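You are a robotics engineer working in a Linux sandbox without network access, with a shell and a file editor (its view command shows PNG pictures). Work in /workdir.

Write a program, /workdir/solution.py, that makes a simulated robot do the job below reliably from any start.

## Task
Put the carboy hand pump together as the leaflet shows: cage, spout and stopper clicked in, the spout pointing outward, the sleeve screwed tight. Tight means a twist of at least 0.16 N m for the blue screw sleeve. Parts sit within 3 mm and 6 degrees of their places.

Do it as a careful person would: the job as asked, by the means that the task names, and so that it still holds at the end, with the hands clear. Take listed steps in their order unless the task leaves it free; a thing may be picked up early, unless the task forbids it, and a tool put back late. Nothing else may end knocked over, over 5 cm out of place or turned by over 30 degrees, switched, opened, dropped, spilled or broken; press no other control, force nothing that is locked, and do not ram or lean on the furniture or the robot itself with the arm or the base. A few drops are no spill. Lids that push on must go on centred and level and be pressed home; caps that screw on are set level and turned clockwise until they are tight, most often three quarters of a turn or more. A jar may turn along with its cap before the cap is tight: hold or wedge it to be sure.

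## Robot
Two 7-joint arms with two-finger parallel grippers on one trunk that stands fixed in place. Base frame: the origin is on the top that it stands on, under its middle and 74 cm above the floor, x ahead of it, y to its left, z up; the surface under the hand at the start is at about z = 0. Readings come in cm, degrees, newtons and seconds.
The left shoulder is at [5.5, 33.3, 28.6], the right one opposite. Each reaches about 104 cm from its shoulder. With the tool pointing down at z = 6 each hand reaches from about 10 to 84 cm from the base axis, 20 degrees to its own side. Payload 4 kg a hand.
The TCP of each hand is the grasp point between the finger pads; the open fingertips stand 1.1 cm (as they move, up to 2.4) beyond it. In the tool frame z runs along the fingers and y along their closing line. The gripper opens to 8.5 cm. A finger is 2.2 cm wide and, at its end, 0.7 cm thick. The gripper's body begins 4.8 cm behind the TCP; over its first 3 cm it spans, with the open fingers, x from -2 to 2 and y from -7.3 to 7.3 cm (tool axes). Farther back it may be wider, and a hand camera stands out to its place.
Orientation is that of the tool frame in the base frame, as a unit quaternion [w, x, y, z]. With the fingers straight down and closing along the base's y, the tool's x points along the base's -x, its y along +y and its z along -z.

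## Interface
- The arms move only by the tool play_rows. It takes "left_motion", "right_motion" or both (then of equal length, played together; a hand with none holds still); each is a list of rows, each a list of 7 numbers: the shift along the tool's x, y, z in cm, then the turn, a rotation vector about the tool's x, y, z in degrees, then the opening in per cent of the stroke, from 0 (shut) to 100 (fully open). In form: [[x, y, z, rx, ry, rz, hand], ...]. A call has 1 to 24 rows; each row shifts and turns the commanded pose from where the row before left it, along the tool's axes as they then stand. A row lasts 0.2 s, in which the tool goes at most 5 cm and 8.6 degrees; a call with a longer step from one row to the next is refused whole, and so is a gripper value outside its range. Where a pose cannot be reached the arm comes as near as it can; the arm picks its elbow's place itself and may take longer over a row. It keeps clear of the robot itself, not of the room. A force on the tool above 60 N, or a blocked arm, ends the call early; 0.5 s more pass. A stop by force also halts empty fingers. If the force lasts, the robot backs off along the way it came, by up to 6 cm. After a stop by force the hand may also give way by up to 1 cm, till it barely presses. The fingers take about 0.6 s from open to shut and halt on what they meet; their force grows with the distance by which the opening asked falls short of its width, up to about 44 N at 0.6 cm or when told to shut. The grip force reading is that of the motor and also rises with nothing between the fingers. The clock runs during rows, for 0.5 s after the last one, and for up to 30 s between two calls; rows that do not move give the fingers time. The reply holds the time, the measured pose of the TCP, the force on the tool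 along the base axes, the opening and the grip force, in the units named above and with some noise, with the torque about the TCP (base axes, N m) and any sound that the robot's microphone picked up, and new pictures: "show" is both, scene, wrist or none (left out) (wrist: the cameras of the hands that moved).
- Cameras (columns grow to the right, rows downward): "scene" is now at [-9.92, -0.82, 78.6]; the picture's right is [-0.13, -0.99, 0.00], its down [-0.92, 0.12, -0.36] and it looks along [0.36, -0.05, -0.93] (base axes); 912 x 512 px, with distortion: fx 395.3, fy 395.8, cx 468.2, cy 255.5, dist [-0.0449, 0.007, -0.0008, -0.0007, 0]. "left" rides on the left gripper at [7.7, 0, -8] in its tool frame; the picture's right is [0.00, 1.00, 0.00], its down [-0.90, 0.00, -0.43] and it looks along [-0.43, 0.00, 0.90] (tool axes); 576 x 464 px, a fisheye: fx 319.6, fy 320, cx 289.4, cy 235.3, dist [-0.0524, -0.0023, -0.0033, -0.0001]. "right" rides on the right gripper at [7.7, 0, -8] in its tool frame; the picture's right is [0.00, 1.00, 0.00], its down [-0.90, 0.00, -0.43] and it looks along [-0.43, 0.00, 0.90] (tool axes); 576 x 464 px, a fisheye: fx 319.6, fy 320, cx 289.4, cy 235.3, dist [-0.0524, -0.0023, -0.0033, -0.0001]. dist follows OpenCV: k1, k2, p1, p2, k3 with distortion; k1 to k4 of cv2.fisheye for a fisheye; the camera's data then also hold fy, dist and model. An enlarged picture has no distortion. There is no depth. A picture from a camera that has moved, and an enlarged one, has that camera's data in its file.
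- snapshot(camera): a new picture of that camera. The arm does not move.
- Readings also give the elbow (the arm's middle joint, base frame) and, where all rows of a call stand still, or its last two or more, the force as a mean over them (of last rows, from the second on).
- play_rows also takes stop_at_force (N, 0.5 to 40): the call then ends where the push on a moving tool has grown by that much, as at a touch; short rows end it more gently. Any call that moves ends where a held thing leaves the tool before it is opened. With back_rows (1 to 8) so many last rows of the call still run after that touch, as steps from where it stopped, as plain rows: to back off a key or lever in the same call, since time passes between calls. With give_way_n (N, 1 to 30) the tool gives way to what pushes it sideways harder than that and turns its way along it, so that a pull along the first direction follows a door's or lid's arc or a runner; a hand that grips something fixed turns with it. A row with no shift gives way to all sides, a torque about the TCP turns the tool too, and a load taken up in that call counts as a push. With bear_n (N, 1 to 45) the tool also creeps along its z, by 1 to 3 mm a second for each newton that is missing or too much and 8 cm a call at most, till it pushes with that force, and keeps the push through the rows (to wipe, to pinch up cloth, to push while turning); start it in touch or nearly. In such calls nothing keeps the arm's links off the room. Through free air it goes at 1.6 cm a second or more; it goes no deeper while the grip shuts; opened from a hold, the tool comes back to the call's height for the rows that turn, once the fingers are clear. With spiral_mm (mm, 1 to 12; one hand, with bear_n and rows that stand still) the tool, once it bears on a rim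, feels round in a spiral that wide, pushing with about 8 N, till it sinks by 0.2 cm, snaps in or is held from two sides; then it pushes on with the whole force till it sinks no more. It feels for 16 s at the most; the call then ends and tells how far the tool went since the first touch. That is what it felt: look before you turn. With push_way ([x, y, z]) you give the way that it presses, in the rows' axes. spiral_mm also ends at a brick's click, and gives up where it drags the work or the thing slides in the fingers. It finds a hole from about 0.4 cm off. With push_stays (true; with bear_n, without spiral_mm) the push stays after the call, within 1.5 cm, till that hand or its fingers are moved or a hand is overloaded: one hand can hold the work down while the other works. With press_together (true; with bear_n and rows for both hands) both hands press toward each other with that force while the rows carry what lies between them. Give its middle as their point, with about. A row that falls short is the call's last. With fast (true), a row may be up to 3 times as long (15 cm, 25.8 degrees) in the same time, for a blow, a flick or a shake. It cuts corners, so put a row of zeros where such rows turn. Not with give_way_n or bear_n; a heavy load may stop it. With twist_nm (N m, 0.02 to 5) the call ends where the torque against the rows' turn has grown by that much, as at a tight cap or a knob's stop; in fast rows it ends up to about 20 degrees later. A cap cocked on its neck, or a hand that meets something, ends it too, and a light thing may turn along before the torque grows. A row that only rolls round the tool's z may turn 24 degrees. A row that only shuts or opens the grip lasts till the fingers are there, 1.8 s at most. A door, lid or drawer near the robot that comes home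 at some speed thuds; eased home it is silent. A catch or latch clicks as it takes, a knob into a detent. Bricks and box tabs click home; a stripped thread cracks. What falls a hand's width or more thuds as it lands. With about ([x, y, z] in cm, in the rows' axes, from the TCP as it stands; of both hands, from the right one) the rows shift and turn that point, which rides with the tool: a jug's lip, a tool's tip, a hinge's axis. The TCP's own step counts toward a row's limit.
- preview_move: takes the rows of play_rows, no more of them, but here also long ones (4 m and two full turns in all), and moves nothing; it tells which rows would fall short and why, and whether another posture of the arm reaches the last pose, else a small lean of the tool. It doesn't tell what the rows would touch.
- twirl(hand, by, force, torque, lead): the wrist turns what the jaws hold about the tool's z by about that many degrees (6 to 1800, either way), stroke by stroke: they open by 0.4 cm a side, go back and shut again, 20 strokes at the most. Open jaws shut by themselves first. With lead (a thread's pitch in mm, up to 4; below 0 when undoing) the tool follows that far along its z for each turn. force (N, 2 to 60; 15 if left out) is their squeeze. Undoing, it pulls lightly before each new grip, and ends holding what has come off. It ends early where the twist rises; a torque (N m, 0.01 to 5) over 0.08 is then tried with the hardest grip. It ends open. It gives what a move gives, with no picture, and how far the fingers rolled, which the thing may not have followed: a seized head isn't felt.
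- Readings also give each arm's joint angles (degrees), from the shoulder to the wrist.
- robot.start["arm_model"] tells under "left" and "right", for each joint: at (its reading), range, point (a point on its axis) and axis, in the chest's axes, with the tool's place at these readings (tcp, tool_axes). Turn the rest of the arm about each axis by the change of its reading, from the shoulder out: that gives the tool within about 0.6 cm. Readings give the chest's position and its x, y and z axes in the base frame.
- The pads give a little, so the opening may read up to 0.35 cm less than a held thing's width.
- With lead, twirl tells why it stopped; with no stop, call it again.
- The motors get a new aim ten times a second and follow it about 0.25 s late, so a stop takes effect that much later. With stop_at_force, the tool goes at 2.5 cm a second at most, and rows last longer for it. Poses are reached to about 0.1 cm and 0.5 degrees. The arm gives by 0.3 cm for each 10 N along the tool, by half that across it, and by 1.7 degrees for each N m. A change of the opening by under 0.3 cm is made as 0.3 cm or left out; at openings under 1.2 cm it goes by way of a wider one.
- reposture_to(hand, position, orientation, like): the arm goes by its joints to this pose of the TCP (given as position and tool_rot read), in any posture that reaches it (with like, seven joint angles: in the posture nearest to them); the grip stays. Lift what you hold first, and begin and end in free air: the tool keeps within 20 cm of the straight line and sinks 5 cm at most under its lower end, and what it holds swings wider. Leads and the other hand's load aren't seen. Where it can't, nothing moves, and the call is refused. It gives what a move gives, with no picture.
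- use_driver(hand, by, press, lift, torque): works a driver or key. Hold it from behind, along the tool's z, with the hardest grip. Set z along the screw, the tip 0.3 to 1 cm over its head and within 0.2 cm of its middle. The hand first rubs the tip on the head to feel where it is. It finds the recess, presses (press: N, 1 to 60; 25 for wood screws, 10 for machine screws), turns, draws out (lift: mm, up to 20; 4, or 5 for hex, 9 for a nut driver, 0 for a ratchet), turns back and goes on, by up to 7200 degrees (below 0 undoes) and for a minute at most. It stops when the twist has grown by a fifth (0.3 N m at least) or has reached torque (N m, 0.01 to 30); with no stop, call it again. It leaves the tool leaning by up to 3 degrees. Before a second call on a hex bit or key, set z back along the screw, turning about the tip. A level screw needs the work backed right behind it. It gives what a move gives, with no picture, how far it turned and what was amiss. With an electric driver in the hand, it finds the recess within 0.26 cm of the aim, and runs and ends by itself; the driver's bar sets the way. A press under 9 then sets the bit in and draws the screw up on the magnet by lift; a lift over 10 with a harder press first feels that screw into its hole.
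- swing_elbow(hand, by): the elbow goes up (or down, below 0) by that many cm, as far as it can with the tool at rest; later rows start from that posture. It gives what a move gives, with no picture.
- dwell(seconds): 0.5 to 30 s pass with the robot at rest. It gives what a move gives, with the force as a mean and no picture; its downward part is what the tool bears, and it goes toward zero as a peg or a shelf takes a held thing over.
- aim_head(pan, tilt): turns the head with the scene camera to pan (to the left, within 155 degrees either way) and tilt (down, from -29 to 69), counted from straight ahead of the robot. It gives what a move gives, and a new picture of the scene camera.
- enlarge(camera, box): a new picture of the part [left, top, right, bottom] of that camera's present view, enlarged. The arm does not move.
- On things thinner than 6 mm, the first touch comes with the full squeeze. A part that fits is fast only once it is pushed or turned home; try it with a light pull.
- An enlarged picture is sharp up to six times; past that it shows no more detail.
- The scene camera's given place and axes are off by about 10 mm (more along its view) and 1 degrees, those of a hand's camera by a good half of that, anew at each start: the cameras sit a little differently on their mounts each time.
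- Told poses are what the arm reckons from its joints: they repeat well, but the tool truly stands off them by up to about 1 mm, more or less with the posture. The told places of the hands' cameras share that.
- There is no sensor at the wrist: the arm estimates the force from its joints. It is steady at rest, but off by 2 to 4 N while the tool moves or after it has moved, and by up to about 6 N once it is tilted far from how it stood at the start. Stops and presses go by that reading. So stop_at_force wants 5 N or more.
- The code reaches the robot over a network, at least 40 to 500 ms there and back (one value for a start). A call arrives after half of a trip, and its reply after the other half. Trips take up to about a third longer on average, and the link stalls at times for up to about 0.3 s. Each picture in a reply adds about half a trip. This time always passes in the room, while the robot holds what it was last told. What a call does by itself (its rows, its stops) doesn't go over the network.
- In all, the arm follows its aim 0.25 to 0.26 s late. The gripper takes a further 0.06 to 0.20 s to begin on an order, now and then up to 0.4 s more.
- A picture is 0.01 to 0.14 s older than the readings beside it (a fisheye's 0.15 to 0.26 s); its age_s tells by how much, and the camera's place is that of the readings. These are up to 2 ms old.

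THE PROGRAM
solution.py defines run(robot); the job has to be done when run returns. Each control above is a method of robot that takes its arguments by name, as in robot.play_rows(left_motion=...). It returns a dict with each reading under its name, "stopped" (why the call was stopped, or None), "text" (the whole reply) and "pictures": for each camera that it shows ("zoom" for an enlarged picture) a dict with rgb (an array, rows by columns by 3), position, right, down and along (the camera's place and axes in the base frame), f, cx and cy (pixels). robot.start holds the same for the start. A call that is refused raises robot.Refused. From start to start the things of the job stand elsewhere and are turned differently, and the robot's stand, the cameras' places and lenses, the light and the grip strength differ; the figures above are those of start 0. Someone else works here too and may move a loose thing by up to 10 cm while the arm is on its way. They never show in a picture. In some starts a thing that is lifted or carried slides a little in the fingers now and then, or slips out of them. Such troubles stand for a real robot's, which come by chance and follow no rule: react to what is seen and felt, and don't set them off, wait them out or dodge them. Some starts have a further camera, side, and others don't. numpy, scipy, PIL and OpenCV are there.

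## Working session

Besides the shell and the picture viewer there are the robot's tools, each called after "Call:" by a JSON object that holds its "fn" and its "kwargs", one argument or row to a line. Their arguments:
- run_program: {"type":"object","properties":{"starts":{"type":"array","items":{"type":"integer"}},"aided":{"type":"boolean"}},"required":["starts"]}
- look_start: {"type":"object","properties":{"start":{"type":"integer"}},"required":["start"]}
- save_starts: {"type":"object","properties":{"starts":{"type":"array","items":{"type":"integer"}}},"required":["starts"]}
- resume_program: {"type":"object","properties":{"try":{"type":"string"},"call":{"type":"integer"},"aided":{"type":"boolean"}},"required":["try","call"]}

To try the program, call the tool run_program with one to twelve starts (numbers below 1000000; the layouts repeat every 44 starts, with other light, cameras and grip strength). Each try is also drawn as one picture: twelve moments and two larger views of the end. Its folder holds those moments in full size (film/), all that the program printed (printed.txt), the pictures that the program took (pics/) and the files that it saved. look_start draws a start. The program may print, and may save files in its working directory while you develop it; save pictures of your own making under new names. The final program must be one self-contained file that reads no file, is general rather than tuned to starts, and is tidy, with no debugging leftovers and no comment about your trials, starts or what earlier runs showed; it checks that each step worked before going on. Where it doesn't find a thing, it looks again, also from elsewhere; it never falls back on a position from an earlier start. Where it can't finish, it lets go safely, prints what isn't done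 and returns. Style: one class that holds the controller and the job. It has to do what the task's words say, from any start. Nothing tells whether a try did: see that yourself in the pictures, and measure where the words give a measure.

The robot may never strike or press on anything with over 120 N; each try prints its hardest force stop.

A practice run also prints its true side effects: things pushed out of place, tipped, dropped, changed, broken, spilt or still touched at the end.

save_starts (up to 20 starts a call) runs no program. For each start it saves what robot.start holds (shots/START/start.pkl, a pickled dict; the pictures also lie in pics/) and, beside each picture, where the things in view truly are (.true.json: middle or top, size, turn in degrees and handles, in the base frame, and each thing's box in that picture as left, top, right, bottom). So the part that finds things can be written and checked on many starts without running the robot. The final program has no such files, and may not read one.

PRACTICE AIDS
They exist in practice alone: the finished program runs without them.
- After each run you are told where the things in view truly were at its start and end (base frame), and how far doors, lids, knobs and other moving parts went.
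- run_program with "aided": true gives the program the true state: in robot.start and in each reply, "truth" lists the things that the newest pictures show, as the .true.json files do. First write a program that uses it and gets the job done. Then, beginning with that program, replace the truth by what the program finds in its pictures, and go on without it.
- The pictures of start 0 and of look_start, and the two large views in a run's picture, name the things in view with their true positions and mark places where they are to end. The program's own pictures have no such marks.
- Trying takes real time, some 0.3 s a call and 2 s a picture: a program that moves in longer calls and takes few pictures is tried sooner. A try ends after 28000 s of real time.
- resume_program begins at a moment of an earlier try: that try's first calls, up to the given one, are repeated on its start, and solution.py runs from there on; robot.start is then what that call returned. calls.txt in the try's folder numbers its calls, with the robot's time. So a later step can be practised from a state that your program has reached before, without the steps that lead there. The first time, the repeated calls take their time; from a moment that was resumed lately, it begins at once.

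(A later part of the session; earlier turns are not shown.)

```bash
cd /workdir && ls && wc -l src/*.py && ls runs | tail -30 && cat lg
```

```text
dev
e1.py
lay.py
lay2.py
lg
m.png
m2.png
mk.py
mk.sh
mont.py
pics
runs
shots
solution.py
src
src_023
src_027
src_030
start0
sub.py
    96 src/a_head.py
    64 src/b_parts.py
   348 src/c_geom.py
   240 src/d_arm.py
   584 src/e_class.py
   646 src/f_job.py
  1978 total
030_start2
030_start27
030_start3
030_start4
030_start5
030_start7
031_start0
031_start13
031_start15
031_start16
031_start21
031_start22
031_start23
031_start24
031_start25
031_start6
031_start7
031_start8
032_start28
032_start29
032_start30
032_start31
032_start32
032_start33
032_start34
032_start35
032_start36
032_start37
032_start38
032_start39
#!/bin/bash
# lg RUN from to [grep-v pattern]
awk -F'[][]' -v a=$2 -v b=$3 '$2>=a && $2<=b' /workdir/runs/$1/log.txt | sed 's/array//g; s/np.float64//g; s/  */ /g; s/\[ /[/g; s/ \]/]/g' | grep -v -E "${4:-route|held#}" | cut -c1-${W:-150}
```

```bash
cd /workdir && cat src/f_job.py
```

```text
    # Planning

    def picks(self, name, fitting=True):
        """The ways to take a part up, the best first. After setbacks, tighter ones count and the order is shaken."""
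        found, pose, luck = [], self.poses[name], np.random.default_rng(self.setbacks)
        pose = raised(pose, max(0, self.floor(pose) - self.surface(name)[:, 2].min()))
        for hand in OTHER:
            obstacles = np.r_[self.obstacles([name]), self.parked(OTHER[hand])]
            for grip in grips(name, fitting):
                poses = twins(name, pose) @ grip.pose
                hover = max(4, self.surface(name)[:, 2].max() - poses[:, 2, 3].max() + 4.9)
                for spare in (1.3, .6):
                    stance = self.stance(hand, poses, [grip.width + spare, grip.width + .2], obstacles, hover,
                                         least=.1 - .3 * ramp(self.setbacks, 1, 5))
                    if stance:
                        cost = grip.drawback + stance.cost + 2 * (1.3 - spare) + luck.random() * self.setbacks / 2
                        found.append(Record(cost=cost, hand=hand, grip=grip, stance=stance, like=stance.joints,
                                            opening=grip.width + spare))
                        break
        return sorted(found, key=lambda pick: pick.cost)

    def steadied(self, name):
        """Whether the work at this part's seat needs the other hand."""
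        return name in ('spout', 'stopper') or name == 'sleeve' and name in self.fitted

    def workplace(self, hand, name, body, least=.12):
        """The other hand's stance, if it is needed, and what is then in this hand's way; None if there is no room."""
        obstacles = self.obstacles([name], body=body)
        if not self.steadied(name):
            return None, np.r_[obstacles, self.parked(OTHER[hand])]
        poses, width = steadying(name)
        column = limb(*carry(body, [(PARTS[name].seat[0, 3], 0, z) for z in (20, 40)]), 6.5)
        hold = self.stance(OTHER[hand], [body @ pose for pose in poses], [width + 1.6],
                           np.r_[obstacles, self.parked(hand), column], 6, along=True, least=least)
        if hold is None:
            return None
        coming = arm_spheres(self.arms[OTHER[hand]], *forward(self.arms[OTHER[hand]], hold.above)) + [0, 0, 0, 2]
        return hold, np.r_[obstacles, coming, self.arm_at(OTHER[hand], hold.joints, 3, hold.pose) + [0, 0, 0, .4]]

    def placing(self, hand, name, grip, body, obstacles, like, least=.12):
        """The stance in which the hand has this grip on the part in its seat; None if there is none."""
        seats = twins(name, body @ self.fitted.get(name, PARTS[name].seat))
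        return self.stance(hand, seats @ grip.pose, [grip.width + .9, grip.width + .1], obstacles,
                           min(PARTS[name].entry + 3, 6 if name in self.fitted else np.inf),
                           roll=grip.roll, least=least, like=like)

    def pump_goals(self, turns):
        """Poses in which the pump may stand, turned by one of these angles, and the trouble of bringing it there."""
        body = self.poses['body']
        yield 0, body
        around, pump = self.obstacles(['body']), spheres(self.surface('body', np.eye(4))[::7], .3)
        around = around[(norm(around[:, :2] - body[:2, 3], axis=1) < 27) & (around[:, 2] < 20)]
        steps = [np.r_[x, y, 0, 0, 0, turn] for x, y, turn in product([-8, -4, 0, 4], [-8, -4, 0, 4, 8], turns)]
        for trouble, step in sorted(((1 + abs(step[5]) / 180 + norm(step[:2]) / 3, step) for step in steps),
                                    key=lambda entry: entry[0])[1:]:
            if self.on_table(nudge(body, step)[:3, 3]) and all(
                    sphere_gap(np.c_[carry(nudge(body, step * share), pump[:, :3]), pump[:, 3]], around) > .5
                    for share in (1, .75, .5, .25)):
                yield trouble, nudge(body, step)

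    def plan(self, name, options, reluctance=1):
        """The best of these hands and grips for work at the part's seat, and where the pump has to stand for it."""
        best = None
        for trouble, body in self.pump_goals(range(-165, 166, 15) if self.steadied(name) else ()) if options else ():
            if best and trouble * reluctance + options[0].cost + .7 >= best.cost:
                break
            for hand in OTHER:
                own = [option for option in options if option.hand == hand]
                place = own and self.workplace(hand, name, body)
                for option in own if place else ():
                    cost = trouble * reluctance + option.cost + (place[0].cost if place[0] else 0)
                    if best and cost >= best.cost:
                        break
                    stance = self.placing(hand, name, option.grip, body, place[1], option.like)
                    if stance and (best is None or cost + stance.cost < best.cost):
                        best = Record(cost=cost + stance.cost, option=option, hand=hand, stance=stance, hold=place[0],
                                      body=body if trouble else None)
        return best

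    def arrange(self, name, options):
        """Plans work at the part's seat and brings the pump to where that needs it; None if there is no way."""
        for reluctance in (1, 4, 10, 30):
            plan = self.plan(name, options(), reluctance)
            if plan is None or plan.body is None:
                return plan
            self.move_pump(plan.body)
        raise Setback('the pump does not come to stand right')

    def arrange_empty(self, name, some_grips):
        """The plan for work on a part that is in its seat, with one of these grips."""
        options = [Record(cost=grip.drawback, hand=hand, grip=grip, like=None)
                   for grip in sorted(some_grips, key=lambda grip: grip.drawback) for hand in OTHER]
        plan = self.arrange(name, lambda: options)
        if plan is None:
            raise Setback(f'no hand can get at the {name}')
        return plan

    def free_spots(self, name, landing, near):
        """This landing of the part at free places, the near ones first."""
        if name == 'spout' and lean_of(landing) < 1:
            return [] if self.stand is None else self.stand @ TURNS[::2]
        obstacles, size = self.obstacles([name]), np.ptp(SKINS[name], axis=0).max() / 2
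        obstacles, spots = obstacles[obstacles[:, 2] < 12], []
        for place in sorted(grid(np.arange(18, 76, 2.), np.arange(-50, 51, 2.)), key=lambda spot: norm(spot - near)):
            gap = (norm(obstacles[:, :2] - place[:2], axis=1) - obstacles[:, 3]).min()
            if (gap > size + 4 and all(norm(place - spot) > 7 for spot in spots)
                    and all(self.on_table(place + offset) for offset in grid([-5, 5], [-5, 5]))):
                spots.append(place)
        return [shift(*place[:2], self.floor(shift(*place))) @ turn @ landing
                for place in spots[:8] for turn in TURNS[:1 if abs(landing[2, 2]) > .99 else None:2]]

    def relocations(self, name, below=np.inf):
        """The ways to take a loose part up and set it down at a free place, leaning less than this."""
        pose, picks = self.poses[name], self.picks(name, False)
        clutter = {hand: np.r_[self.obstacles([name]), self.parked(OTHER[hand])] for hand in OTHER}
        for landing in landings(name, pose):
            ways = {}
            for pick in picks if lean_of(landing) < below else ():
                kind = pick.hand, pick.grip.width, *np.round(pick.grip.pose[2, :3], 2)
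                if kind not in ways and can_land(name, landing, pick.grip):
                    ways[kind] = pick
            for goal in self.free_spots(name, landing, pose[:3, 3]) if ways else ():
                for way in ways.values():
                    widths = way.grip.width + 1, way.grip.width + .1
                    stance = self.stance(way.hand, twins(name, goal) @ way.grip.pose, widths, clutter[way.hand], 5)
                    if stance and stance.cost < 2 + self.setbacks:
                        yield way, goal
                        break

    def within_reach(self, name, pose):
        """Whether one grip would seat the part, or else turn it further upright, if it rested in this pose."""
        now, self.poses[name] = self.poses[name], pose
        handy = lean_of(now) > 30 and any(self.relocations(name, lean_of(now) - 30)) or self.plan(name, self.picks(name))
        self.poses[name] = now
        return bool(handy)

    # Handling parts

    def pick(self, name, way):
        hand, grip, stance = way.hand, way.grip, way.stance
        self.park(OTHER[hand])
        self.set_jaws(hand, way.opening)
        self.travel(hand, stance.above, stance.hover)
        self.look_at(hand, name)
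        twin = twins(name, self.poses[name])[stance.index]
        target, hover = twin @ grip.pose, stance.hover[2, 3] - stance.pose[2, 3]
        change = difference(stance.pose, target)
        if norm(change[:3]) > .6 or norm(change[3:]) > 8:
            raise Setback(f'the {name} has moved')
        self.ease(hand, raised(target, hover))
        self.ease(hand, target)
        self.set_jaws(hand, 0)
        del self.poses[name]
        if abs(self.width(hand) - grip.width) > .35:
            raise Setback(f'the fingers missed the {name}')
        pose = inverse(self.tcp(hand)) @ twin
        pose[1, 3] = inverse(grip.pose)[1, 3]
        self.held[hand] = Record(name=name, pose=pose, width=grip.width)
        self.glide(hand, raised(self.tcp(hand), hover), 1)
        self.check_hold(hand)

    def see_load(self, hand):
        """Sees how the held part sits in the fingers, which may hide the spout; tells whether it is there."""
        load, tcp = self.held[hand], self.tcp(hand)
        pose = tcp @ load.pose
        fit = self.fit_held(self.zoom(hand, carry(pose, SKINS[load.name]), .9), load.name, pose)
        if fit:
            load.pose = inverse(tcp) @ fit.pose
        return (fit is not None or load.name == 'spout') and abs(self.width(hand) - load.width) < .45

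    def check_hold(self, hand):
        if not self.see_load(hand):
            raise Setback(f'the {self.held[hand].name} has slipped')

    def fit_held(self, view, name, pose):
        """The fit of a part between the fingers: as it was gripped or, if that matches less well, slid."""
        def best_of(steps, axes, slack):
            return max((fit_edges(view, SHAPES[name], shift(*axes[:3, :3] @ step) @ pose, [*slack, .3, .5, .3], axes,
                                  reach=.12) for step in steps), key=lambda each: each.score)

        fit = best_of(grid([0, -.15, .15], 0), view.tcp, [.15, .1, .05])
        strayed = norm(difference(pose, fit.pose)[:3]) > .18
        if strayed or fit.quality < .88:
            plumb = view.tcp @ spin(y=np.degrees(np.arctan2(-view.tcp[2, 0], -view.tcp[2, 2])))
            slid = best_of(grid(0, 0, np.arange(-1.2 if fit.quality < .6 else .3, 2.2, .3)), plumb, [.06, .1, .2])
            if (slid.score - fit.score) / (abs(fit.score) + 2) > (-.1 if strayed else .18):
                fit = slid
        return fit if fit.quality > .45 else None

    def let_go(self, hand, height=0, back=0):
        """Opens the fingers a little, draws the hand back along them and then up."""
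        self.set_jaws(hand, self.width(hand) + 1)
        self.held[hand] = None
        if back:
            self.glide(hand, self.tcp(hand) @ shift(z=-back), 1.5)
        if height:
            self.glide(hand, raised(self.tcp(hand), height), 1.5)

    def put_down(self, hand, goal):
        """Sets the held part down in this resting pose, if the hand can; tells whether it did."""
        name, width = self.held[hand].name, self.width(hand)
        stance = self.stance(hand, twins(name, goal) @ inverse(self.held[hand].pose), [width + 1, width + .1],
                             np.r_[self.obstacles(), self.parked(OTHER[hand])], 5, least=-.05, like=self.joints(hand))
        if stance is None or self.route(hand, stance.above) is None:
            return False
        self.travel(hand, stance.above, stance.hover)
        self.see_load(hand)
        target = twins(name, goal)[stance.index] @ inverse(self.held[hand].pose)
        self.ease(hand, raised(target, 5))
        self.feel_down(hand, target, .05)
        in_stand = name == 'spout' and lean_of(goal) < 10
        if in_stand and self.tcp(hand)[2, 3] - target[2, 3] > 1:
            self.bear_down(hand, 9, np.zeros((2, 6)), spiral_mm=5)
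        self.let_go(hand, 6, back=3.5 * in_stand)
        self.poses[name] = goal
        self.look_at(hand, name, unsure=True)
        return True

    def relay(self, name):
        """Turns a loose part further upright or moves it to a handier place; tells whether there was a way."""
        pose, lean, choice = self.poses[name], lean_of(self.poses[name]), None
        for way, goal in self.relocations(name, np.inf if lean < 30 else lean + 5):
            if norm(goal[:3, 3] - pose[:3, 3]) < 3 and goal[:3, 2] @ pose[:3, 2] > .9:
                continue
            choice = choice or (way, goal)
            if lean_of(goal) < lean - 30 or self.within_reach(name, goal):
                choice = way, goal
                break
        if choice:
            way, goal = choice
            self.pick(name, way)
            if not self.put_down(way.hand, goal):
                raise Setback(f'the {name} cannot be set down as planned')
        return choice is not None

    def approach_pump(self, hand, stance):
        """Takes a hand to where it can go into this stance, and makes sure that the pump still stands there."""
        self.travel(hand, stance.above, stance.hover)
        before = self.poses['body']
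        change = self.look_at(hand, 'body')
        if norm(change[:3]) > 1 or abs(change[5]) > 10:
            raise Setback('the body has moved')
        return self.poses['body'] @ inverse(before) @ stance.pose

    def steady(self, hand, name, stance):
        """Pinches the pump so that it stays put while the other hand works."""
        poses, width = steadying(name)
        self.set_jaws(hand, width + 1.6)
        self.approach_pump(hand, stance)
        target = self.poses['body'] @ poses[stance.index]
        self.ease(hand, target @ shift(z=-5))
        self.ease(hand, target)
        self.set_jaws(hand, 0)
        self.holder = hand
        if abs(self.width(hand) - width) > .35:
            raise Setback('the steadying hand missed its hold')

    def release_pump(self):
        """Takes the steadying hand, if there is one, off the pump."""
        hand, self.holder = self.holder, None
        if hand:
            self.let_go(hand, back=6)

    def take_stand(self, name, plan, opening):
        """Brings both hands to where the plan for a seated part has them; gives the working hand's target."""
        before = self.poses['body']
        if plan.hold:
            self.park(plan.hand)
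            self.steady(OTHER[plan.hand], name, plan.hold)
< truncated lines 270-332 >
...it catches."""
        load = self.held[hand]
        spec = PARTS[load.name]
        for attempt in range(3):
            self.peek(hand)
            seat = twins(load.name, self.poses['body'] @ spec.seat)[stance.index]
            self.ease(hand, raised(seat @ inverse(load.pose), spec.entry + 2.5))
            self.check_hold(hand)
            target = seat @ inverse(load.pose)
            self.ease(hand, raised(target, spec.entry + .9))
            touched = self.feel_down(hand, target, .6)
            if (attempt or self.holder) and self.tcp(hand)[2, 3] - target[2, 3] > spec.slack:
                self.bear_down(hand, 9, np.zeros((2, 6)), spiral_mm=2 + attempt)
            if touched and self.tcp(hand)[2, 3] - target[2, 3] < spec.slack and self.width(hand) > load.width - .45:
                return
            self.glide(hand, raised(target, spec.entry + 3), .5)
        raise Setback(f'the {load.name} does not go in')

    def inspect(self, hand, name):
        """The fit of a part on the pump, with how far it is off in the body's axes and whether it counts as seated."""
        self.peek(hand, name)
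        body = self.poses['body']
        seat = body @ self.fitted[name]
        view = self.zoom(hand, carry(seat, SKINS[name]), 1.2)
        others = self.screens(name, view.eye[:3, 3], carry(seat, MIDDLES[name]))
        slack = [.05, .05, .5, 2, 2, 10 if name == 'spout' else .1]
        fit = max((fit_edges(view, SHAPES[name], raised(seat, height), slack, others=others)
                   for height in (0, .35, .7)), key=lambda each: each.quality)
        fit.share = colour_share(view, name, fit.pose, others)
        fit.error = difference(self.fitted[name], inverse(body) @ fit.pose)
        askew = fit.error[2] > PARTS[name].slack + .15 or fit.error[2] > .1 and norm(fit.error[3:5]) > 6
        fit.seated = fit.share > .4 and not (askew and fit.quality > .7)
        return fit

    def confirm(self, hand, name):
        """Makes sure that a part is seen in its seat. One that sits askew or lies elsewhere counts as loose again."""
        if self.inspect(hand, name).seated or self.clicked[name]:
            return
        fit = self.inspect(self.face(name) or hand, name)
        if fit.seated:
            return
        if fit.share > .4:
            self.poses[name] = fit.pose
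        else:
            self.survey([name])
        if name in self.poses:
            del self.fitted[name]
            raise Setback(f'the {name} is not in its seat')

    def look_in_seat(self, name):
        """Counts a part that is nowhere on the table as fitted, if it shows in its seat."""
        seated, self.fitted[name], self.clicked[name] = False, PARTS[name].seat, False
        try:
            hand = self.face(name)
            fit = hand and self.inspect(hand, name)
            if fit and fit.share > .4 and fit.quality > .6:
                seated = fit.seated
                self.poses.update({} if seated else {name: fit.pose})
        finally:
            if not seated:
                del self.fitted[name]

    # Turning the sleeve and the pump

    def close_on_pump(self, hand):
        self.set_jaws(hand, 0)
        if abs(self.width(hand) - PARTS['sleeve'].width) > .35:
            raise Setback('the fingers missed the pump')

    def take_pump(self, hand, stance):
        """Grips the pump in this stance, by its sleeve or its neck; gives the hand."""
        self.park(OTHER[hand])
        self.set_jaws(hand, 7.6)
        target = self.approach_pump(hand, stance)
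        self.ease(hand, target @ shift(z=-5))
        self.ease(hand, target)
        self.close_on_pump(hand)
        return hand

    def take_sleeve(self, angle):
        """Grips the sleeve so as to roll it clockwise by this angle or a part of it; gives the hand and that roll."""
        pump = spheres(self.surface('body'), .03)
        poses = twins('sleeve', self.pose_of('sleeve')) @ SLEEVE_GRIP.pose
        poses = [pose for pose in poses if gripper_gap(pose, 7.6, pump, 0) > .5]
        for roll in angle * np.array([1, .6, .3]):
            choice = self.handiest(poses, 7.6, ['body'], 6, roll=roll, least=.5)
            if choice:
                return self.take_pump(*choice), roll
        raise Setback('no hand can turn the sleeve')

    @staticmethod
    def rolls(angle, step=20):
        """Rows that roll the tool by this angle: clockwise from above, when it points down."""
        count = int(abs(angle) / step) + 1
        return np.tile([0, 0, 0, 0, 0, angle / count], (count, 1))

    def run_down(self, angle):
        """Notes that the sleeve went on by this angle."""
        self.fitted['sleeve'] = shift(z=max(SLEEVE_HOME, self.fitted['sleeve'][2, 3] - angle / 360 * THREAD_PITCH))

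    def run_sleeve(self):
        """One long stroke of the sleeve with one hand; tells whether the body has begun to turn along."""
        hand, roll = self.take_sleeve(270)
        self.bear_down(hand, 7, self.rolls(roll))
        self.let_go(hand, 6)
        followed = wrap(-self.look_at(hand, 'body', unsure=True)[5] - roll / 2) + roll / 2
        self.run_down(roll - followed)
        return followed > 20 and self.fitted['sleeve'][2, 3] < SLEEVE_HOME + .5

    def move_pump(self, goal):
        """Lifts the pump a little by its sleeve and sets it down in this pose."""
        for _ in range(6):
            step = difference(self.poses['body'], goal)
            if norm(step[:3]) < .8 and abs(step[5]) < 5:
                return
            hand, roll = self.take_sleeve(-np.clip(step[5], -170, 170))
            grip = inverse(self.tcp(hand)) @ self.poses['body']
            target = nudge(self.tcp(hand), np.r_[step[:2], 0, 0, 0, -roll])
            self.rise(hand, .6)
            self.glide(hand, raised(target, .6), 1, stop_at_force=15)
            self.feel_down(hand, raised(self.tcp(hand), -.6), 0)
            self.poses['body'] = standing(self.tcp(hand) @ grip)
            self.let_go(hand, 6)
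            self.look_at(hand, 'body', unsure=True)
        raise Setback('the pump does not come along')

    def make_room(self, name):
        """Moves the pump away from a loose part, by its sleeve or else its neck; tells whether there was a way."""
        body, others, gap = self.poses['body'], self.obstacles(['body']), self.apart(name, 'body')
        poses = [body @ shift(z=5.8) @ tool(heading, pitch) @ shift(z=.8 - fingertip(6))
                 for heading in range(0, 360, 15) for pitch in (0, 25, 50, 60)]
        goals = [goal for _, goal in self.pump_goals([0]) if self.apart(name, 'body', goal) > gap + 2]
        for goal in sorted(goals, key=lambda goal: -min(gap + 6, self.apart(name, 'body', goal))):
            if 'sleeve' in self.fitted:
                self.move_pump(goal)
                return True
            way = goal @ inverse(body)
            free = [pose for pose in poses
                    if all(gripper_gap(way @ pose @ shift(z=back), 7.6, others, 0) > .3 for back in (0, -7))]
            choice = self.handiest(free, 7.6, hover=7, along=True)
            if choice:
                hand = self.take_pump(*choice)
                self.glide(hand, raised(way @ self.tcp(hand), .1), .6, stop_at_force=15)
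                self.poses['body'] = way @ self.poses['body']
                self.let_go(hand, back=7)
                self.look_at(hand, 'body', unsure=True)
                return True
        return False

    def wind_up(self, hand):
        """One stroke against the steadying hand, which gauges the twist; tells whether the sleeve came tight."""
        other, loads, turned = OTHER[hand], [], 0
        across = self.poses['body'][:3, 1]
        self.close_on_pump(hand)
        self.rise(hand, -.12)
        idle = self.force(other) @ across
        while turned < TIGHTENING_STROKE:
            step = 8 if loads and loads[-1] < 1.5 else 3
            self.play(hand, self.rolls(step))
            turned += step
            loads.append(self.force(other) @ across - idle)
            if loads[-1] > TIGHT_PUSH:
                break
        self.set_jaws(hand, 7.6)
        self.run_down(turned)
        if loads[-1] <= TIGHT_PUSH:
            self.play(hand, self.rolls(-turned))
            self.rise(hand, .12)
        return loads[-1] > TIGHT_PUSH

    def screw_sleeve(self):
        """Runs the sleeve down till the body turns along, then tightens it against the other hand."""
        any(self.run_sleeve() for _ in range(8))
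        plan = self.arrange_empty('sleeve', [SLEEVE_GRIP])
        hand, target = plan.hand, self.take_stand('sleeve', plan, 7.6)
        self.ease(hand, raised(target, 5))
        self.ease(hand, target)
        tight = any(self.wind_up(hand) for _ in range(40))
        self.rise(hand, 6)
        self.release_pump()
        self.fitted['sleeve'] = shift(z=SLEEVE_HOME)
        if not tight or self.inspect(hand, 'sleeve').error[2] > .3:
            raise Setback('the sleeve does not screw home')

    # The job

    def fetch(self, name):
        """Takes the part up in a grip that it can be seated with; gives the hand."""
        hand = (self.setbacks or name == 'stopper' or lean_of(self.poses[name]) > 10) and self.face(name)
        if hand:
            self.look_at(hand, name, unsure=True)
        if self.apart(name, 'body') < .5 and self.poses[name][2, 3] < 4:
            self.make_room(name)
        for _ in range(6):
            plan = self.arrange(name, lambda: self.picks(name))
            if plan:
                self.pick(name, plan.option)
                return plan.hand
            gaps = {each: self.apart(name, each) for each in self.poses if each == name or each != 'spout'}
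            if not any(self.make_room(name) if each == 'body' else self.relay(each)
                       for each in sorted(gaps, key=gaps.get) if gaps[each] < (11 if each == 'body' else 5)):
                break
        raise Setback(f'the {name} cannot be taken up')

    def fit(self, name):
        """Takes a part to its seat and leaves it there."""
        spec, hand = PARTS[name], self.fetch(name)
        stance, hold = self.carry_to_pump(hand)
        if hold:
            self.steady(OTHER[hand], name, hold)
        snaps = self.snaps
        self.insert(hand, stance)
        if hold and self.snaps == snaps and lean_of(self.tcp(hand)) > 145:
            self.press(hand, 36)
        self.let_go(hand, max(4, np.ptp(SKINS[name][:, 2]) - spec.heights[0] + 2))
        self.fitted[name] = spec.seat
        self.clicked[name] = self.snaps > snaps
        self.release_pump()
        self.confirm(hand, name)

    def find_missing(self, needed):
        """If the place of a needed part is not known, looks for all parts whose places are not known."""
        known = {*self.poses, *self.fitted, *(load.name for load in self.held.values() if load)}
        if not known.issuperset(needed):
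            self.survey([name for name in PARTS if name not in known])

    def step(self, name):
        """Does what is still to do for one part."""
        if self.setbacks in (2, 5):
            self.survey([each for each in PARTS if each not in self.fitted])
        self.find_missing(['body', name])
        if 'body' in self.poses and name not in self.poses and name not in self.fitted:
            self.look_in_seat(name)
        if 'body' not in self.poses or name not in self.poses and name not in self.fitted:
            raise Setback('it or the body is not to be seen')
        if name not in self.fitted:
            self.fit(name)
        if name == 'sleeve':
            self.screw_sleeve()
        if PARTS[name].clicks and not self.clicked[name]:
            self.clicked[name] = self.press_with_tips(name)
            if not self.clicked[name]:
                raise Setback('it does not click in')

    def free_hands(self):
        """Lifts the hands clear of everything, sets down whatever they hold and opens them."""
        for hand in OTHER:
            if self.width(hand) < .5:
                self.held[hand] = None
            if self.held[hand]:
                lowest = carry(self.tcp(hand) @ self.held[hand].pose, SKINS[self.held[hand].name])[:, 2].min()
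                self.rise(hand, max(0, 15 - lowest))
            elif self.tcp(hand)[2, 3] < 17 and hand != self.holder:
                self.rise(hand, .03 * max(0, self.force(hand)[2] - 5))
                self.set_jaws(hand, max(self.opening[hand], self.width(hand) + 1))
                self.glide(hand, self.tcp(hand) @ shift(z=-3), 1, stop_at_force=15)
                self.rise(hand, max(0, 17 - self.tcp(hand)[2, 3]))
        self.release_pump()
        for hand in OTHER:
            if self.held[hand]:
                self.set_aside(hand)
            self.set_jaws(hand, max(self.opening[hand], 4))

    def set_aside(self, hand):
        """Sets the held part down at a free place, or failing that straight below."""
        load, place = self.held[hand], self.tcp(hand)[:3, 3] * [1, 1, 0]
        self.find_missing(['body'])
        self.park(OTHER[hand])
        if not any(self.put_down(hand, goal) for landing in landings(load.name, self.tcp(hand) @ load.pose)
                   if can_land(load.name, landing, grip_at(inverse(load.pose), load.width))
                   for goal in self.free_spots(load.name, landing, place)):
            self.glide(hand, raised(self.tcp(hand), 3 - self.tcp(hand)[2, 3]), .4, stop_at_force=6)
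            self.let_go(hand, 14)

    def persist(self, what, action, tries):
        """Does the action, starting afresh with free hands after each setback; tells whether it got done."""
        for self.setbacks in range(tries):
            try:
                if self.setbacks:
                    self.free_hands()
                action()
                return True
            except TROUBLES as trouble:
                print(f'{what}: {trouble}')
        return False

    def draw_back(self):
        self.free_hands()
        for hand in sorted(OTHER, key=lambda each: -self.tcp(each)[2, 3]):
            self.park(hand)

    def get_ready(self):
        """Lifts the hands over the leaflet, finds the body and calibrates both cameras on it."""
        for hand in OTHER:
            if self.top is None:
                self.rise(hand, max(0, 35 - self.tcp(hand)[2, 3]))
        self.survey(['body'])
        if 'body' not in self.poses or self.leaflet is None:
            raise Setback('the body or the leaflet is not to be seen')
        for hand in OTHER:
            if hand not in self.calibrated:
                self.calibrate(hand)
        self.find_missing(PARTS)

    def work(self):
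        todo = list(ORDER)
        if self.persist('looking round', self.get_ready, 4):
            while todo and self.persist(todo[0], lambda: self.step(todo[0]), 8):
                todo.pop(0)
        self.persist('drawing back', self.draw_back, 3)
        print(f'Not done: {", ".join(todo)}.' if todo else 'The pump is put together.')


def run(robot):
    PumpFitter(robot).work()
```

```bash
cd /workdir && sed -n 262,336p src/f_job.py
```

```text
            self.let_go(hand, back=6)

    def take_stand(self, name, plan, opening):
        """Brings both hands to where the plan for a seated part has them; gives the working hand's target."""
        before = self.poses['body']
        if plan.hold:
            self.park(plan.hand)
            self.steady(OTHER[plan.hand], name, plan.hold)
        else:
            self.park(OTHER[plan.hand])
        self.set_jaws(plan.hand, opening)
        self.approach_pump(plan.hand, plan.stance)
        return self.poses['body'] @ inverse(before) @ plan.stance.pose

    def press(self, hand, limit):
        """Pushes down harder and harder till something snaps in; tells whether it did."""
        snaps = self.snaps
        for force in (*range(12, limit - 2, 6), limit):
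            self.bear_down(hand, force)
            if self.snaps > snaps:
                break
        self.rise(hand, .03 * force)
        return self.snaps > snaps

    def press_with_tips(self, name):
        """Presses a part home with shut fingertips; tells whether it snapped in."""
        plan = self.arrange_empty(name, presses(name))
        hand, target = plan.hand, self.take_stand(name, plan, 5)
        self.set_jaws(hand, 0)
        self.ease(hand, raised(target, 2.5))
        snaps = self.snaps
        self.feel_down(hand, target, 1.2)
        self.press(hand, 45)
        self.rise(hand, 5)
        self.set_jaws(hand, 5)
        self.release_pump()
        return self.snaps > snaps

    def carry_to_pump(self, hand):
        """Brings the held part above its seat; gives the stance, and that of the other hand if it is needed."""
        load = self.held[hand]
        for _ in range(3):
            place = self.workplace(hand, load.name, self.poses['body'], 0)
            stance = place and self.placing(hand, load.name, grip_at(inverse(load.pose), load.width),
                                            self.poses['body'], place[1], self.joints(hand), 0)
            if stance is None:
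                break
            self.travel(hand, stance.above, stance.hover)
            change = self.look_at(hand, 'body')
            if norm(change[:3]) < .8 and abs(change[5]) < 8:
                return stance, place[0]
        raise Setback(f'the {load.name} cannot be brought to its seat')

    def peek(self, hand, name='body'):
        """Looks at the pump from a little to the side, from where this part of it shows well."""
        gap, options = self.gauge(hand), []
        for offset in grid([0] if self.held[hand] else [0, 2.5], [3.5, -3.5]):
            pose = self.tcp(hand) @ shift(*offset)
            joints = self.posture_near(hand, pose, self.joints(hand))
            room = 0 if joints is None else gap(joints).min()
            if room > .8:
                hidden = 0 if self.held[hand] else self.hidden(name, pose, self.width(hand))
                options.append(Record(pose=pose, cost=hidden - room / 20))
        if options:
            self.ease(hand, min(options, key=lambda option: option.cost).pose)
        change = self.look_at(hand, 'body')
        if norm(change[:3]) > 1.2 or abs(change[5]) > 12:
            raise Setback('the body has moved')

    def insert(self, hand, stance):
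        """Lines the held part up with its seat by sight and lowers it in, feeling for the hole if it catches."""
        load = self.held[hand]
        spec = PARTS[load.name]
        for attempt in range(3):
            self.peek(hand)
```

```bash
cd /workdir && sed -n 1,330p src/e_class.py
```

```text
class Setback(Exception):
    """A step did not work out as it should."""


TROUBLES = Setback, ArithmeticError, LookupError, ValueError, cv2.error


class PumpFitter:
    """The controller of both arms, and the job."""

    def __init__(self, robot):
        self.robot, self.state = robot, robot.start
        self.arms = {hand: unfold_arm(self.state['arm_model'][hand], self.state['chest position']) for hand in OTHER}
        self.opening = {hand: STROKE for hand in OTHER}
        self.mount = {hand: np.zeros(6) for hand in OTHER}
        self.held = {hand: None for hand in OTHER}
        self.barred = {hand: [] for hand in OTHER}
        self.lens, self.gains, self.calibrated = {}, {}, set()
        self.poses, self.fitted, self.clicked = {}, {}, {}
        self.leaflet, self.trays, self.stand, self.top = None, [], None, None
        self.snaps, self.setbacks, self.holder = 0, 0, None

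    # Readings and single calls

    def call(self, control, **arguments):
        try:
            reply = getattr(self.robot, control)(**arguments)
        except self.robot.Refused as refusal:
            raise Setback(f'{control} was refused: {refusal}') from refusal
        if 'left_position' in reply:
            self.state = reply
        self.snaps += sum('snap' in line for line in reply['text'].split('\n') if line.startswith('heard'))
        return reply

    @staticmethod
    def side(hand):
        return 1 if hand == 'left' else -1

    def tcp(self, hand):
        w, x, y, z = self.state[f'{hand}_tool_rot']
        pose = shift(*self.state[f'{hand}_position'])
        pose[:3, :3] = Rotation.from_quat([x, y, z, w]).as_matrix()
        return pose

    def joints(self, hand):
        return np.array(self.state[f'{hand}_joint angles'])

    def width(self, hand):
        return self.state[f'{hand}_gripper_width']

    def force(self, hand):
        return np.array(self.state[f'{hand}_ft_force'])

    def play(self, hand, steps, **options):
        """Plays rows with the present opening; tells why they were stopped, if they were."""
        rows = [[*map(float, step), 100 * self.opening[hand] / STROKE] for step in steps]
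        for first in range(0, len(rows), 24):
            stopped = self.call('play_rows', **{f'{hand}_motion': rows[first:first + 24]}, **options)['stopped']
            if stopped:
                return stopped
        return None

    def set_jaws(self, hand, opening):
        self.opening[hand] = float(min(opening, STROKE))
        self.play(hand, np.zeros((2, 6)))

    def glide(self, hand, target, step=2., **options):
        """Takes the tool straight to the target."""
        way = inverse(self.tcp(hand)) @ target
        turn = Rotation.from_matrix(way[:3, :3]).as_rotvec(degrees=True)
        count = int(max(norm(way[:3, 3]) / step, norm(turn) / 6)) + 1
        return self.play(hand, [np.r_[way[:3, 3] @ spin(*turn * row / count)[:3, :3], turn] / count
                                for row in range(count)], **options)

    def ease(self, hand, target):
        """Glides to a target that should be reached without touching anything."""
        if self.glide(hand, target, .6, stop_at_force=10) or norm(difference(self.tcp(hand), target)[:3]) > .5:
            raise Setback(f'the {hand} hand did not get through')

    def feel_down(self, hand, target, beyond):
        """Lowers the tool gently to the target and on by that much at most; tells whether it touched."""
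        height = self.tcp(hand)[2, 3] - target[2, 3]
        if height > 2 and self.glide(hand, raised(target, 1.2), max(.2, height / 24), stop_at_force=6):
            return True
        return bool(self.glide(hand, raised(target, -beyond), .15, stop_at_force=6))

    def rise(self, hand, height):
        self.glide(hand, raised(self.tcp(hand), height))

    def bear_down(self, hand, force, steps=np.zeros((5, 6)), **options):
        return self.play(hand, steps, bear_n=force, push_way=(-self.tcp(hand)[2, :3]).tolist(), **options)

    # What stands in the way

    def floor(self, pose):
        """Height of the surface under a pose."""
        return TRAY_FLOOR * any((abs(carry(inverse(tray), pose[:3, 3])[:2]) < TRAY).all() for tray in self.trays)

    def pump(self):
        """The body and the parts fitted so far, in the body's frame."""
        return SHAPES['body'] + [solid for name, seat in self.fitted.items() for solid in placed(seat, SHAPES[name])]

    def fixtures(self):
        """The stands of the spout and the stopper."""
        return [] if self.stand is None else placed(self.stand, SPOUT_STAND)

    def solids(self, name):
        return self.pump() if name == 'body' else SHAPES[name]

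    def pose_of(self, name):
        return self.poses[name] if name in self.poses else self.poses['body'] @ self.fitted[name]

    def surface(self, name, pose=None):
        """Points all over a part; for the body, over the pump as far as it is built."""
        extra = [carry(seat, SKINS[each]) for each, seat in self.fitted.items() if name == 'body']
        return carry(self.pose_of(name) if pose is None else pose, np.vstack([SKINS[name], *extra]))

    def apart(self, name, other, pose=None):
        """The gap between two parts as seen from above, the other one where it is or in this pose."""
        return cdist(self.surface(name)[:, :2], self.surface(other, pose)[:, :2]).min()

    def obstacles(self, without=(), **moved):
        """Everything but the arms, as spheres."""
        found = [limb(np.zeros(3), np.array([0, 0, 80]), 5)]
        found += [limb(arm.shoulder * [1, 1, 0], arm.shoulder, 5.5) for arm in self.arms.values()]
        found += [spheres(self.surface(name, pose), .03)
                  for name, pose in {**self.poses, **moved}.items() if name not in without]
        found += [spheres(carry(tray, frame_points(TRAY[0] - .2, TRAY[1] - .2, 1.0)), .35) for tray in self.trays]
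        if self.leaflet is not None:
            board = grid(0, np.arange(-20, 21, 2), np.arange(0, 27, 1.6))
            found.append(spheres(carry(self.leaflet, board + board[:, 2:] * [LEAFLET_SLOPE, 0, 0] + [.5, 0, 0]), 1.8))
        if self.stand is not None:
            found.append(spheres(skin(self.fixtures(), .35), .05))
        return np.vstack(found)

    def arm_at(self, hand, joints, width=STROKE, pose=None):
        """A whole arm in this posture, as spheres; pose is the exact place of its tool."""
        tcp, elbow = forward(self.arms[hand], joints)
        tcp = tcp if pose is None else pose
        return np.r_[arm_spheres(self.arms[hand], tcp, elbow) + [0, 0, 0, 1], gripper_spheres(tcp, width)]

    def arm_now(self, hand):
        return self.arm_at(hand, self.joints(hand), self.width(hand))

    def room(self, hand, tcp, elbow, width, obstacles):
        """The narrowest gaps that the gripper and the links of this arm leave to the obstacles."""
        floor = 28 if self.top is None else self.floor(tcp) - .1
        links = sphere_gap(arm_spheres(self.arms[hand], tcp, elbow), obstacles[obstacles[:, 2] > 12])
        return np.array([gripper_gap(tcp, width, obstacles, floor), links - .5])

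    # Moving through free air

    def rest(self, hand):
        """The posture in which an idle arm waits; after several setbacks, farther out of the way."""
        pose = shift(28, self.side(hand) * 33, 36 if self.setbacks < 3 else 52) @ tool(self.side(hand) * 130)
        joints, strain = postures(self.arms[hand], [pose])
        return joints[0, strain[0].argmin()]

    def posture_near(self, hand, pose, like):
        """The posture for this pose that is nearest to the given one; None if it is out of reach."""
        joints, strain = postures(self.arms[hand], [pose])
        change = np.where(np.isfinite(strain[0]), norm(joints[0] - like, axis=1), np.inf)
        return joints[0, change.argmin()] if np.isfinite(change.min()) else None

    def stance(self, hand, poses, widths, obstacles, hover, along=False, roll=0, least=.1, like=None):
        """The best of these tool poses that the hand can go into from hover above; None if none will do.

        With along, it goes in along the tool's z instead; with roll, the wrist must be able to turn on by that much.
        With like, a posture with the wrist bent the same way as in that one is preferred.
        """
        def back(pose, distance):
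            return pose @ shift(z=-distance) if along else raised(pose, distance)

        arm, best = self.arms[hand], None
        indices = [index for index, pose in enumerate(poses) if downward(pose)]
        if not indices:
            return None
        joints, strain = postures(arm, [poses[index] for index in indices])
        above, strain_above = postures(arm, [back(poses[index], hover) for index in indices])
        costs = strain + strain_above / 2 + ramp(abs(above - joints).max(2), 20, 45) * 3
        costs += 4 * abs(np.array(poses)[indices, 2, 1:2])
        costs += sum(3 * (joint_distance(goal, above) < 60) for goal in self.barred[hand])
        if like is not None:
            costs += joints[..., 5] * like[5] < 0
        costs[(abs(above - joints).max(2) > 45) | (abs(joints[..., 6] + roll * arm.signs[6]) > 166)] = np.inf
        for row in np.argsort(costs.min(1)):
            column, pose = costs[row].argmin(), poses[indices[row]]
            if costs[row, column] >= (best.cost if best else np.inf):
                break
            elbow, gap = forward(arm, joints[row, column])[1], np.inf
            others = [back(pose, hover / share) for share in (4, 2, 1)]
            others += [pose @ spin(z=angle) for angle in np.linspace(roll, 0, int(abs(roll) / 25 + .99), False)]
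            for tcp, width in [(pose, width) for width in widths] + [(other, widths[0]) for other in others]:
                gap = min(gap, *self.room(hand, tcp, elbow, width, obstacles))
                if gap < least:
                    break
            cost = costs[row, column] + 1.5 * ramp(gap, least + .5, least)
            if gap >= least and (best is None or cost < best.cost):
                best = Record(cost=cost, index=indices[row], pose=pose, joints=joints[row, column],
                              hover=back(pose, hover), above=above[row, column])
        return best

    def handiest(self, poses, width, without=(), hover=1, **needs):
        """The hand that gets into one of these tool poses most easily, and its stance; None if neither does."""
        obstacles, options = self.obstacles(without), []
        for hand in OTHER:
            stance = self.stance(hand, poses, [width], np.r_[obstacles, self.parked(OTHER[hand])], hover, **needs)
            if stance:
                options.append((stance.cost + norm(self.tcp(hand)[:3, 3] - stance.pose[:3, 3]) / 40, hand, stance))
        return min(options)[1:] if options else None

    def gauge(self, hand):
        """A function that tells how much room the gripper, the links and the load would have in a posture."""
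        obstacles = np.r_[self.obstacles(), self.arm_now(OTHER[hand])]
        load = self.held[hand] and carry(self.held[hand].pose, skin(SHAPES[self.held[hand].name], 1))

        def gap(joints):
            tcp, elbow = forward(self.arms[hand], joints)
            gaps = self.room(hand, tcp, elbow, self.width(hand), obstacles)
            if load is None:
                return np.r_[gaps, 3]
            carried = spheres(carry(tcp, load), .2)
            near = norm(obstacles[:, :3] - carried[0, :3], axis=1) < 18
            return np.r_[gaps, min(sphere_gap(carried, obstacles[near]), carried[:, 2].min() - TRAY_FLOOR)]

        return gap

    def route(self, hand, goal):
        """Postures by way of which the arm gets to the goal posture in free air; None if there are none."""
        arm, start, gap = self.arms[hand], self.joints(hand), self.gauge(hand)
        ends = [forward(arm, joints)[0] for joints in (start, goal)]
        tight = [gap(joints) - [.2, .6, .2] for joints in (start, goal)]

        def roomy(joints):
            away = [ramp(norm(forward(arm, joints)[0][:3, 3] - end[:3, 3]), 5, 13) for end in ends]
            return (gap(joints) > np.minimum((tight + np.outer(away, [1.3, 0, 1.3])).min(0), [1.3, .8, 1.3])).all()

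        def free(first, second):
            count = int(joint_distance(first, second) / 2.5) + 2
            shares = 1 - np.random.default_rng(0).permutation(count) / count
            return all(roomy(first + share * (second - first)) for share in shares)

        options = [[]]
        for height in (4, 8, 14, 22, 30):
            level = min(end[2, 3] for end in ends) + height
            vias = [self.posture_near(hand, raised(end, level - end[2, 3]), like)
                    for end, like in zip(ends, (start, goal)) if level > end[2, 3] + 1]
            options.append([via for via in vias if via is not None])
        options += [[*vias[:1], self.rest(hand), *vias[1:]] for vias in options[1:4]]
        for vias in options:
            path = [start, *vias, goal]
            if all(free(*leg) for leg in zip(path, path[1:])):
                return path
        return explore(arm, start, goal, sum(options, []), free)

    def travel(self, hand, goal, pose=None):
        """Takes the arm to the goal posture in short hops; pose is the exact place of the tool there."""
        arm, path = self.arms[hand], self.route(hand, goal)
        if path is None:
            self.barred[hand].append(goal)
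            raise Setback(f'no free way for the {hand} arm')
        hops = []
        for first, second in zip(path, path[1:]):
            distance = norm(difference(forward(arm, first)[0], forward(arm, second)[0])[:3])
            count = int(max(distance / 16, (abs(second - first) / [30, 30, 40, 30, 50, 40, 70]).max())) + 1
            hops += list(np.linspace(first, second, count + 1)[1:])
        for joints in hops[:-1]:
            self.hop(hand, joints)
        self.hop(hand, goal, pose)

    def hop(self, hand, joints, pose=None, splits=2):
        """Takes the arm to a posture near by; if that is refused, in smaller parts."""
        pose = forward(self.arms[hand], joints)[0] if pose is None else pose
        x, y, z, w = Rotation.from_matrix(pose[:3, :3]).as_quat().tolist()
        try:
            reply = self.call('reposture_to', hand=hand, position=pose[:3, 3].tolist(), orientation=[w, x, y, z],
                              like=joints.tolist())
        except Setback:
            if not splits:
                raise
            self.hop(hand, (self.joints(hand) + joints) / 2, None, splits - 1)
            self.hop(hand, joints, pose, splits - 1)
        else:
            if reply['stopped']:
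                raise Setback(f'the {hand} arm was stopped: {reply["stopped"]}')

    def park(self, hand):
        """Takes the arm to its rest; if the other arm bars the way, that one goes first."""
        if abs(self.joints(hand) - self.rest(hand)).max() < 12:
            return
        try:
            self.travel(hand, self.rest(hand))
        except Setback:
            for each in OTHER[hand], hand:
                self.travel(each, self.rest(each))

    def parked(self, hand):
        return self.arm_at(hand, self.rest(hand))

    # Seeing

    def view(self, hand, picture):
        told = shift(*picture['position'])
        told[:3, :3] = Rotation.from_matrix(np.transpose([picture[k] for k in ('right', 'down', 'along')])).as_matrix()
        if hand not in self.gains:
            self.gains[hand] = white_balance(picture['rgb'])
        grippers = [(self.tcp(each), self.width(each)) for each in OTHER
                    if norm(self.tcp(each)[:3, 3] - self.tcp(hand)[:3, 3]) < 22]
        return Record(rgb=np.float32(picture['rgb'] * self.gains[hand]), hand=hand, tcp=self.tcp(hand),
                      width=self.width(hand), told=told, eye=told @ nudge(np.eye(4), self.mount[hand]),
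                      focal=np.array([picture['f'], picture.get('fy', picture['f'])]),
                      centre=np.array([picture['cx'], picture['cy']]), dist=picture.get('dist'), grippers=grippers)

    def snapshot(self, hand):
        view = self.lens[hand] = self.view(hand, self.call('snapshot', camera=hand)['pictures'][hand])
        lit = cv2.erode(np.uint8(cv2.blur(view.rgb.max(2), (5, 5)) > 14), np.ones((7, 7), np.uint8))
        view.valid = np.float32(lit * ~finger_mask(view))
        view.maps = colour_maps(view)
        return view

    def zoom(self, hand, points, margin):
        """An enlarged view of these points, with a margin round them."""
        lens = self.lens[hand]
        eye = self.tcp(hand) @ inverse(lens.tcp) @ lens.told @ nudge(np.eye(4), self.mount[hand])
        size = np.array(lens.rgb.shape[1::-1])
        pixels = np.clip(project(lens, points, eye), 0, size)
        half = np.ptp(pixels, axis=0).max() / 2 + margin * lens.focal[0] / norm(points.mean(0) - eye[:3, 3])
        half = int(np.clip(half, 48, size.min() / 2 - 30))
        middle = np.int32(np.clip((pixels.min(0) + pixels.max(0)) / 2, half, size - half))
        reply = self.call('enlarge', camera=hand, box=[*(middle - half).tolist(), *(middle + half).tolist()])
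```

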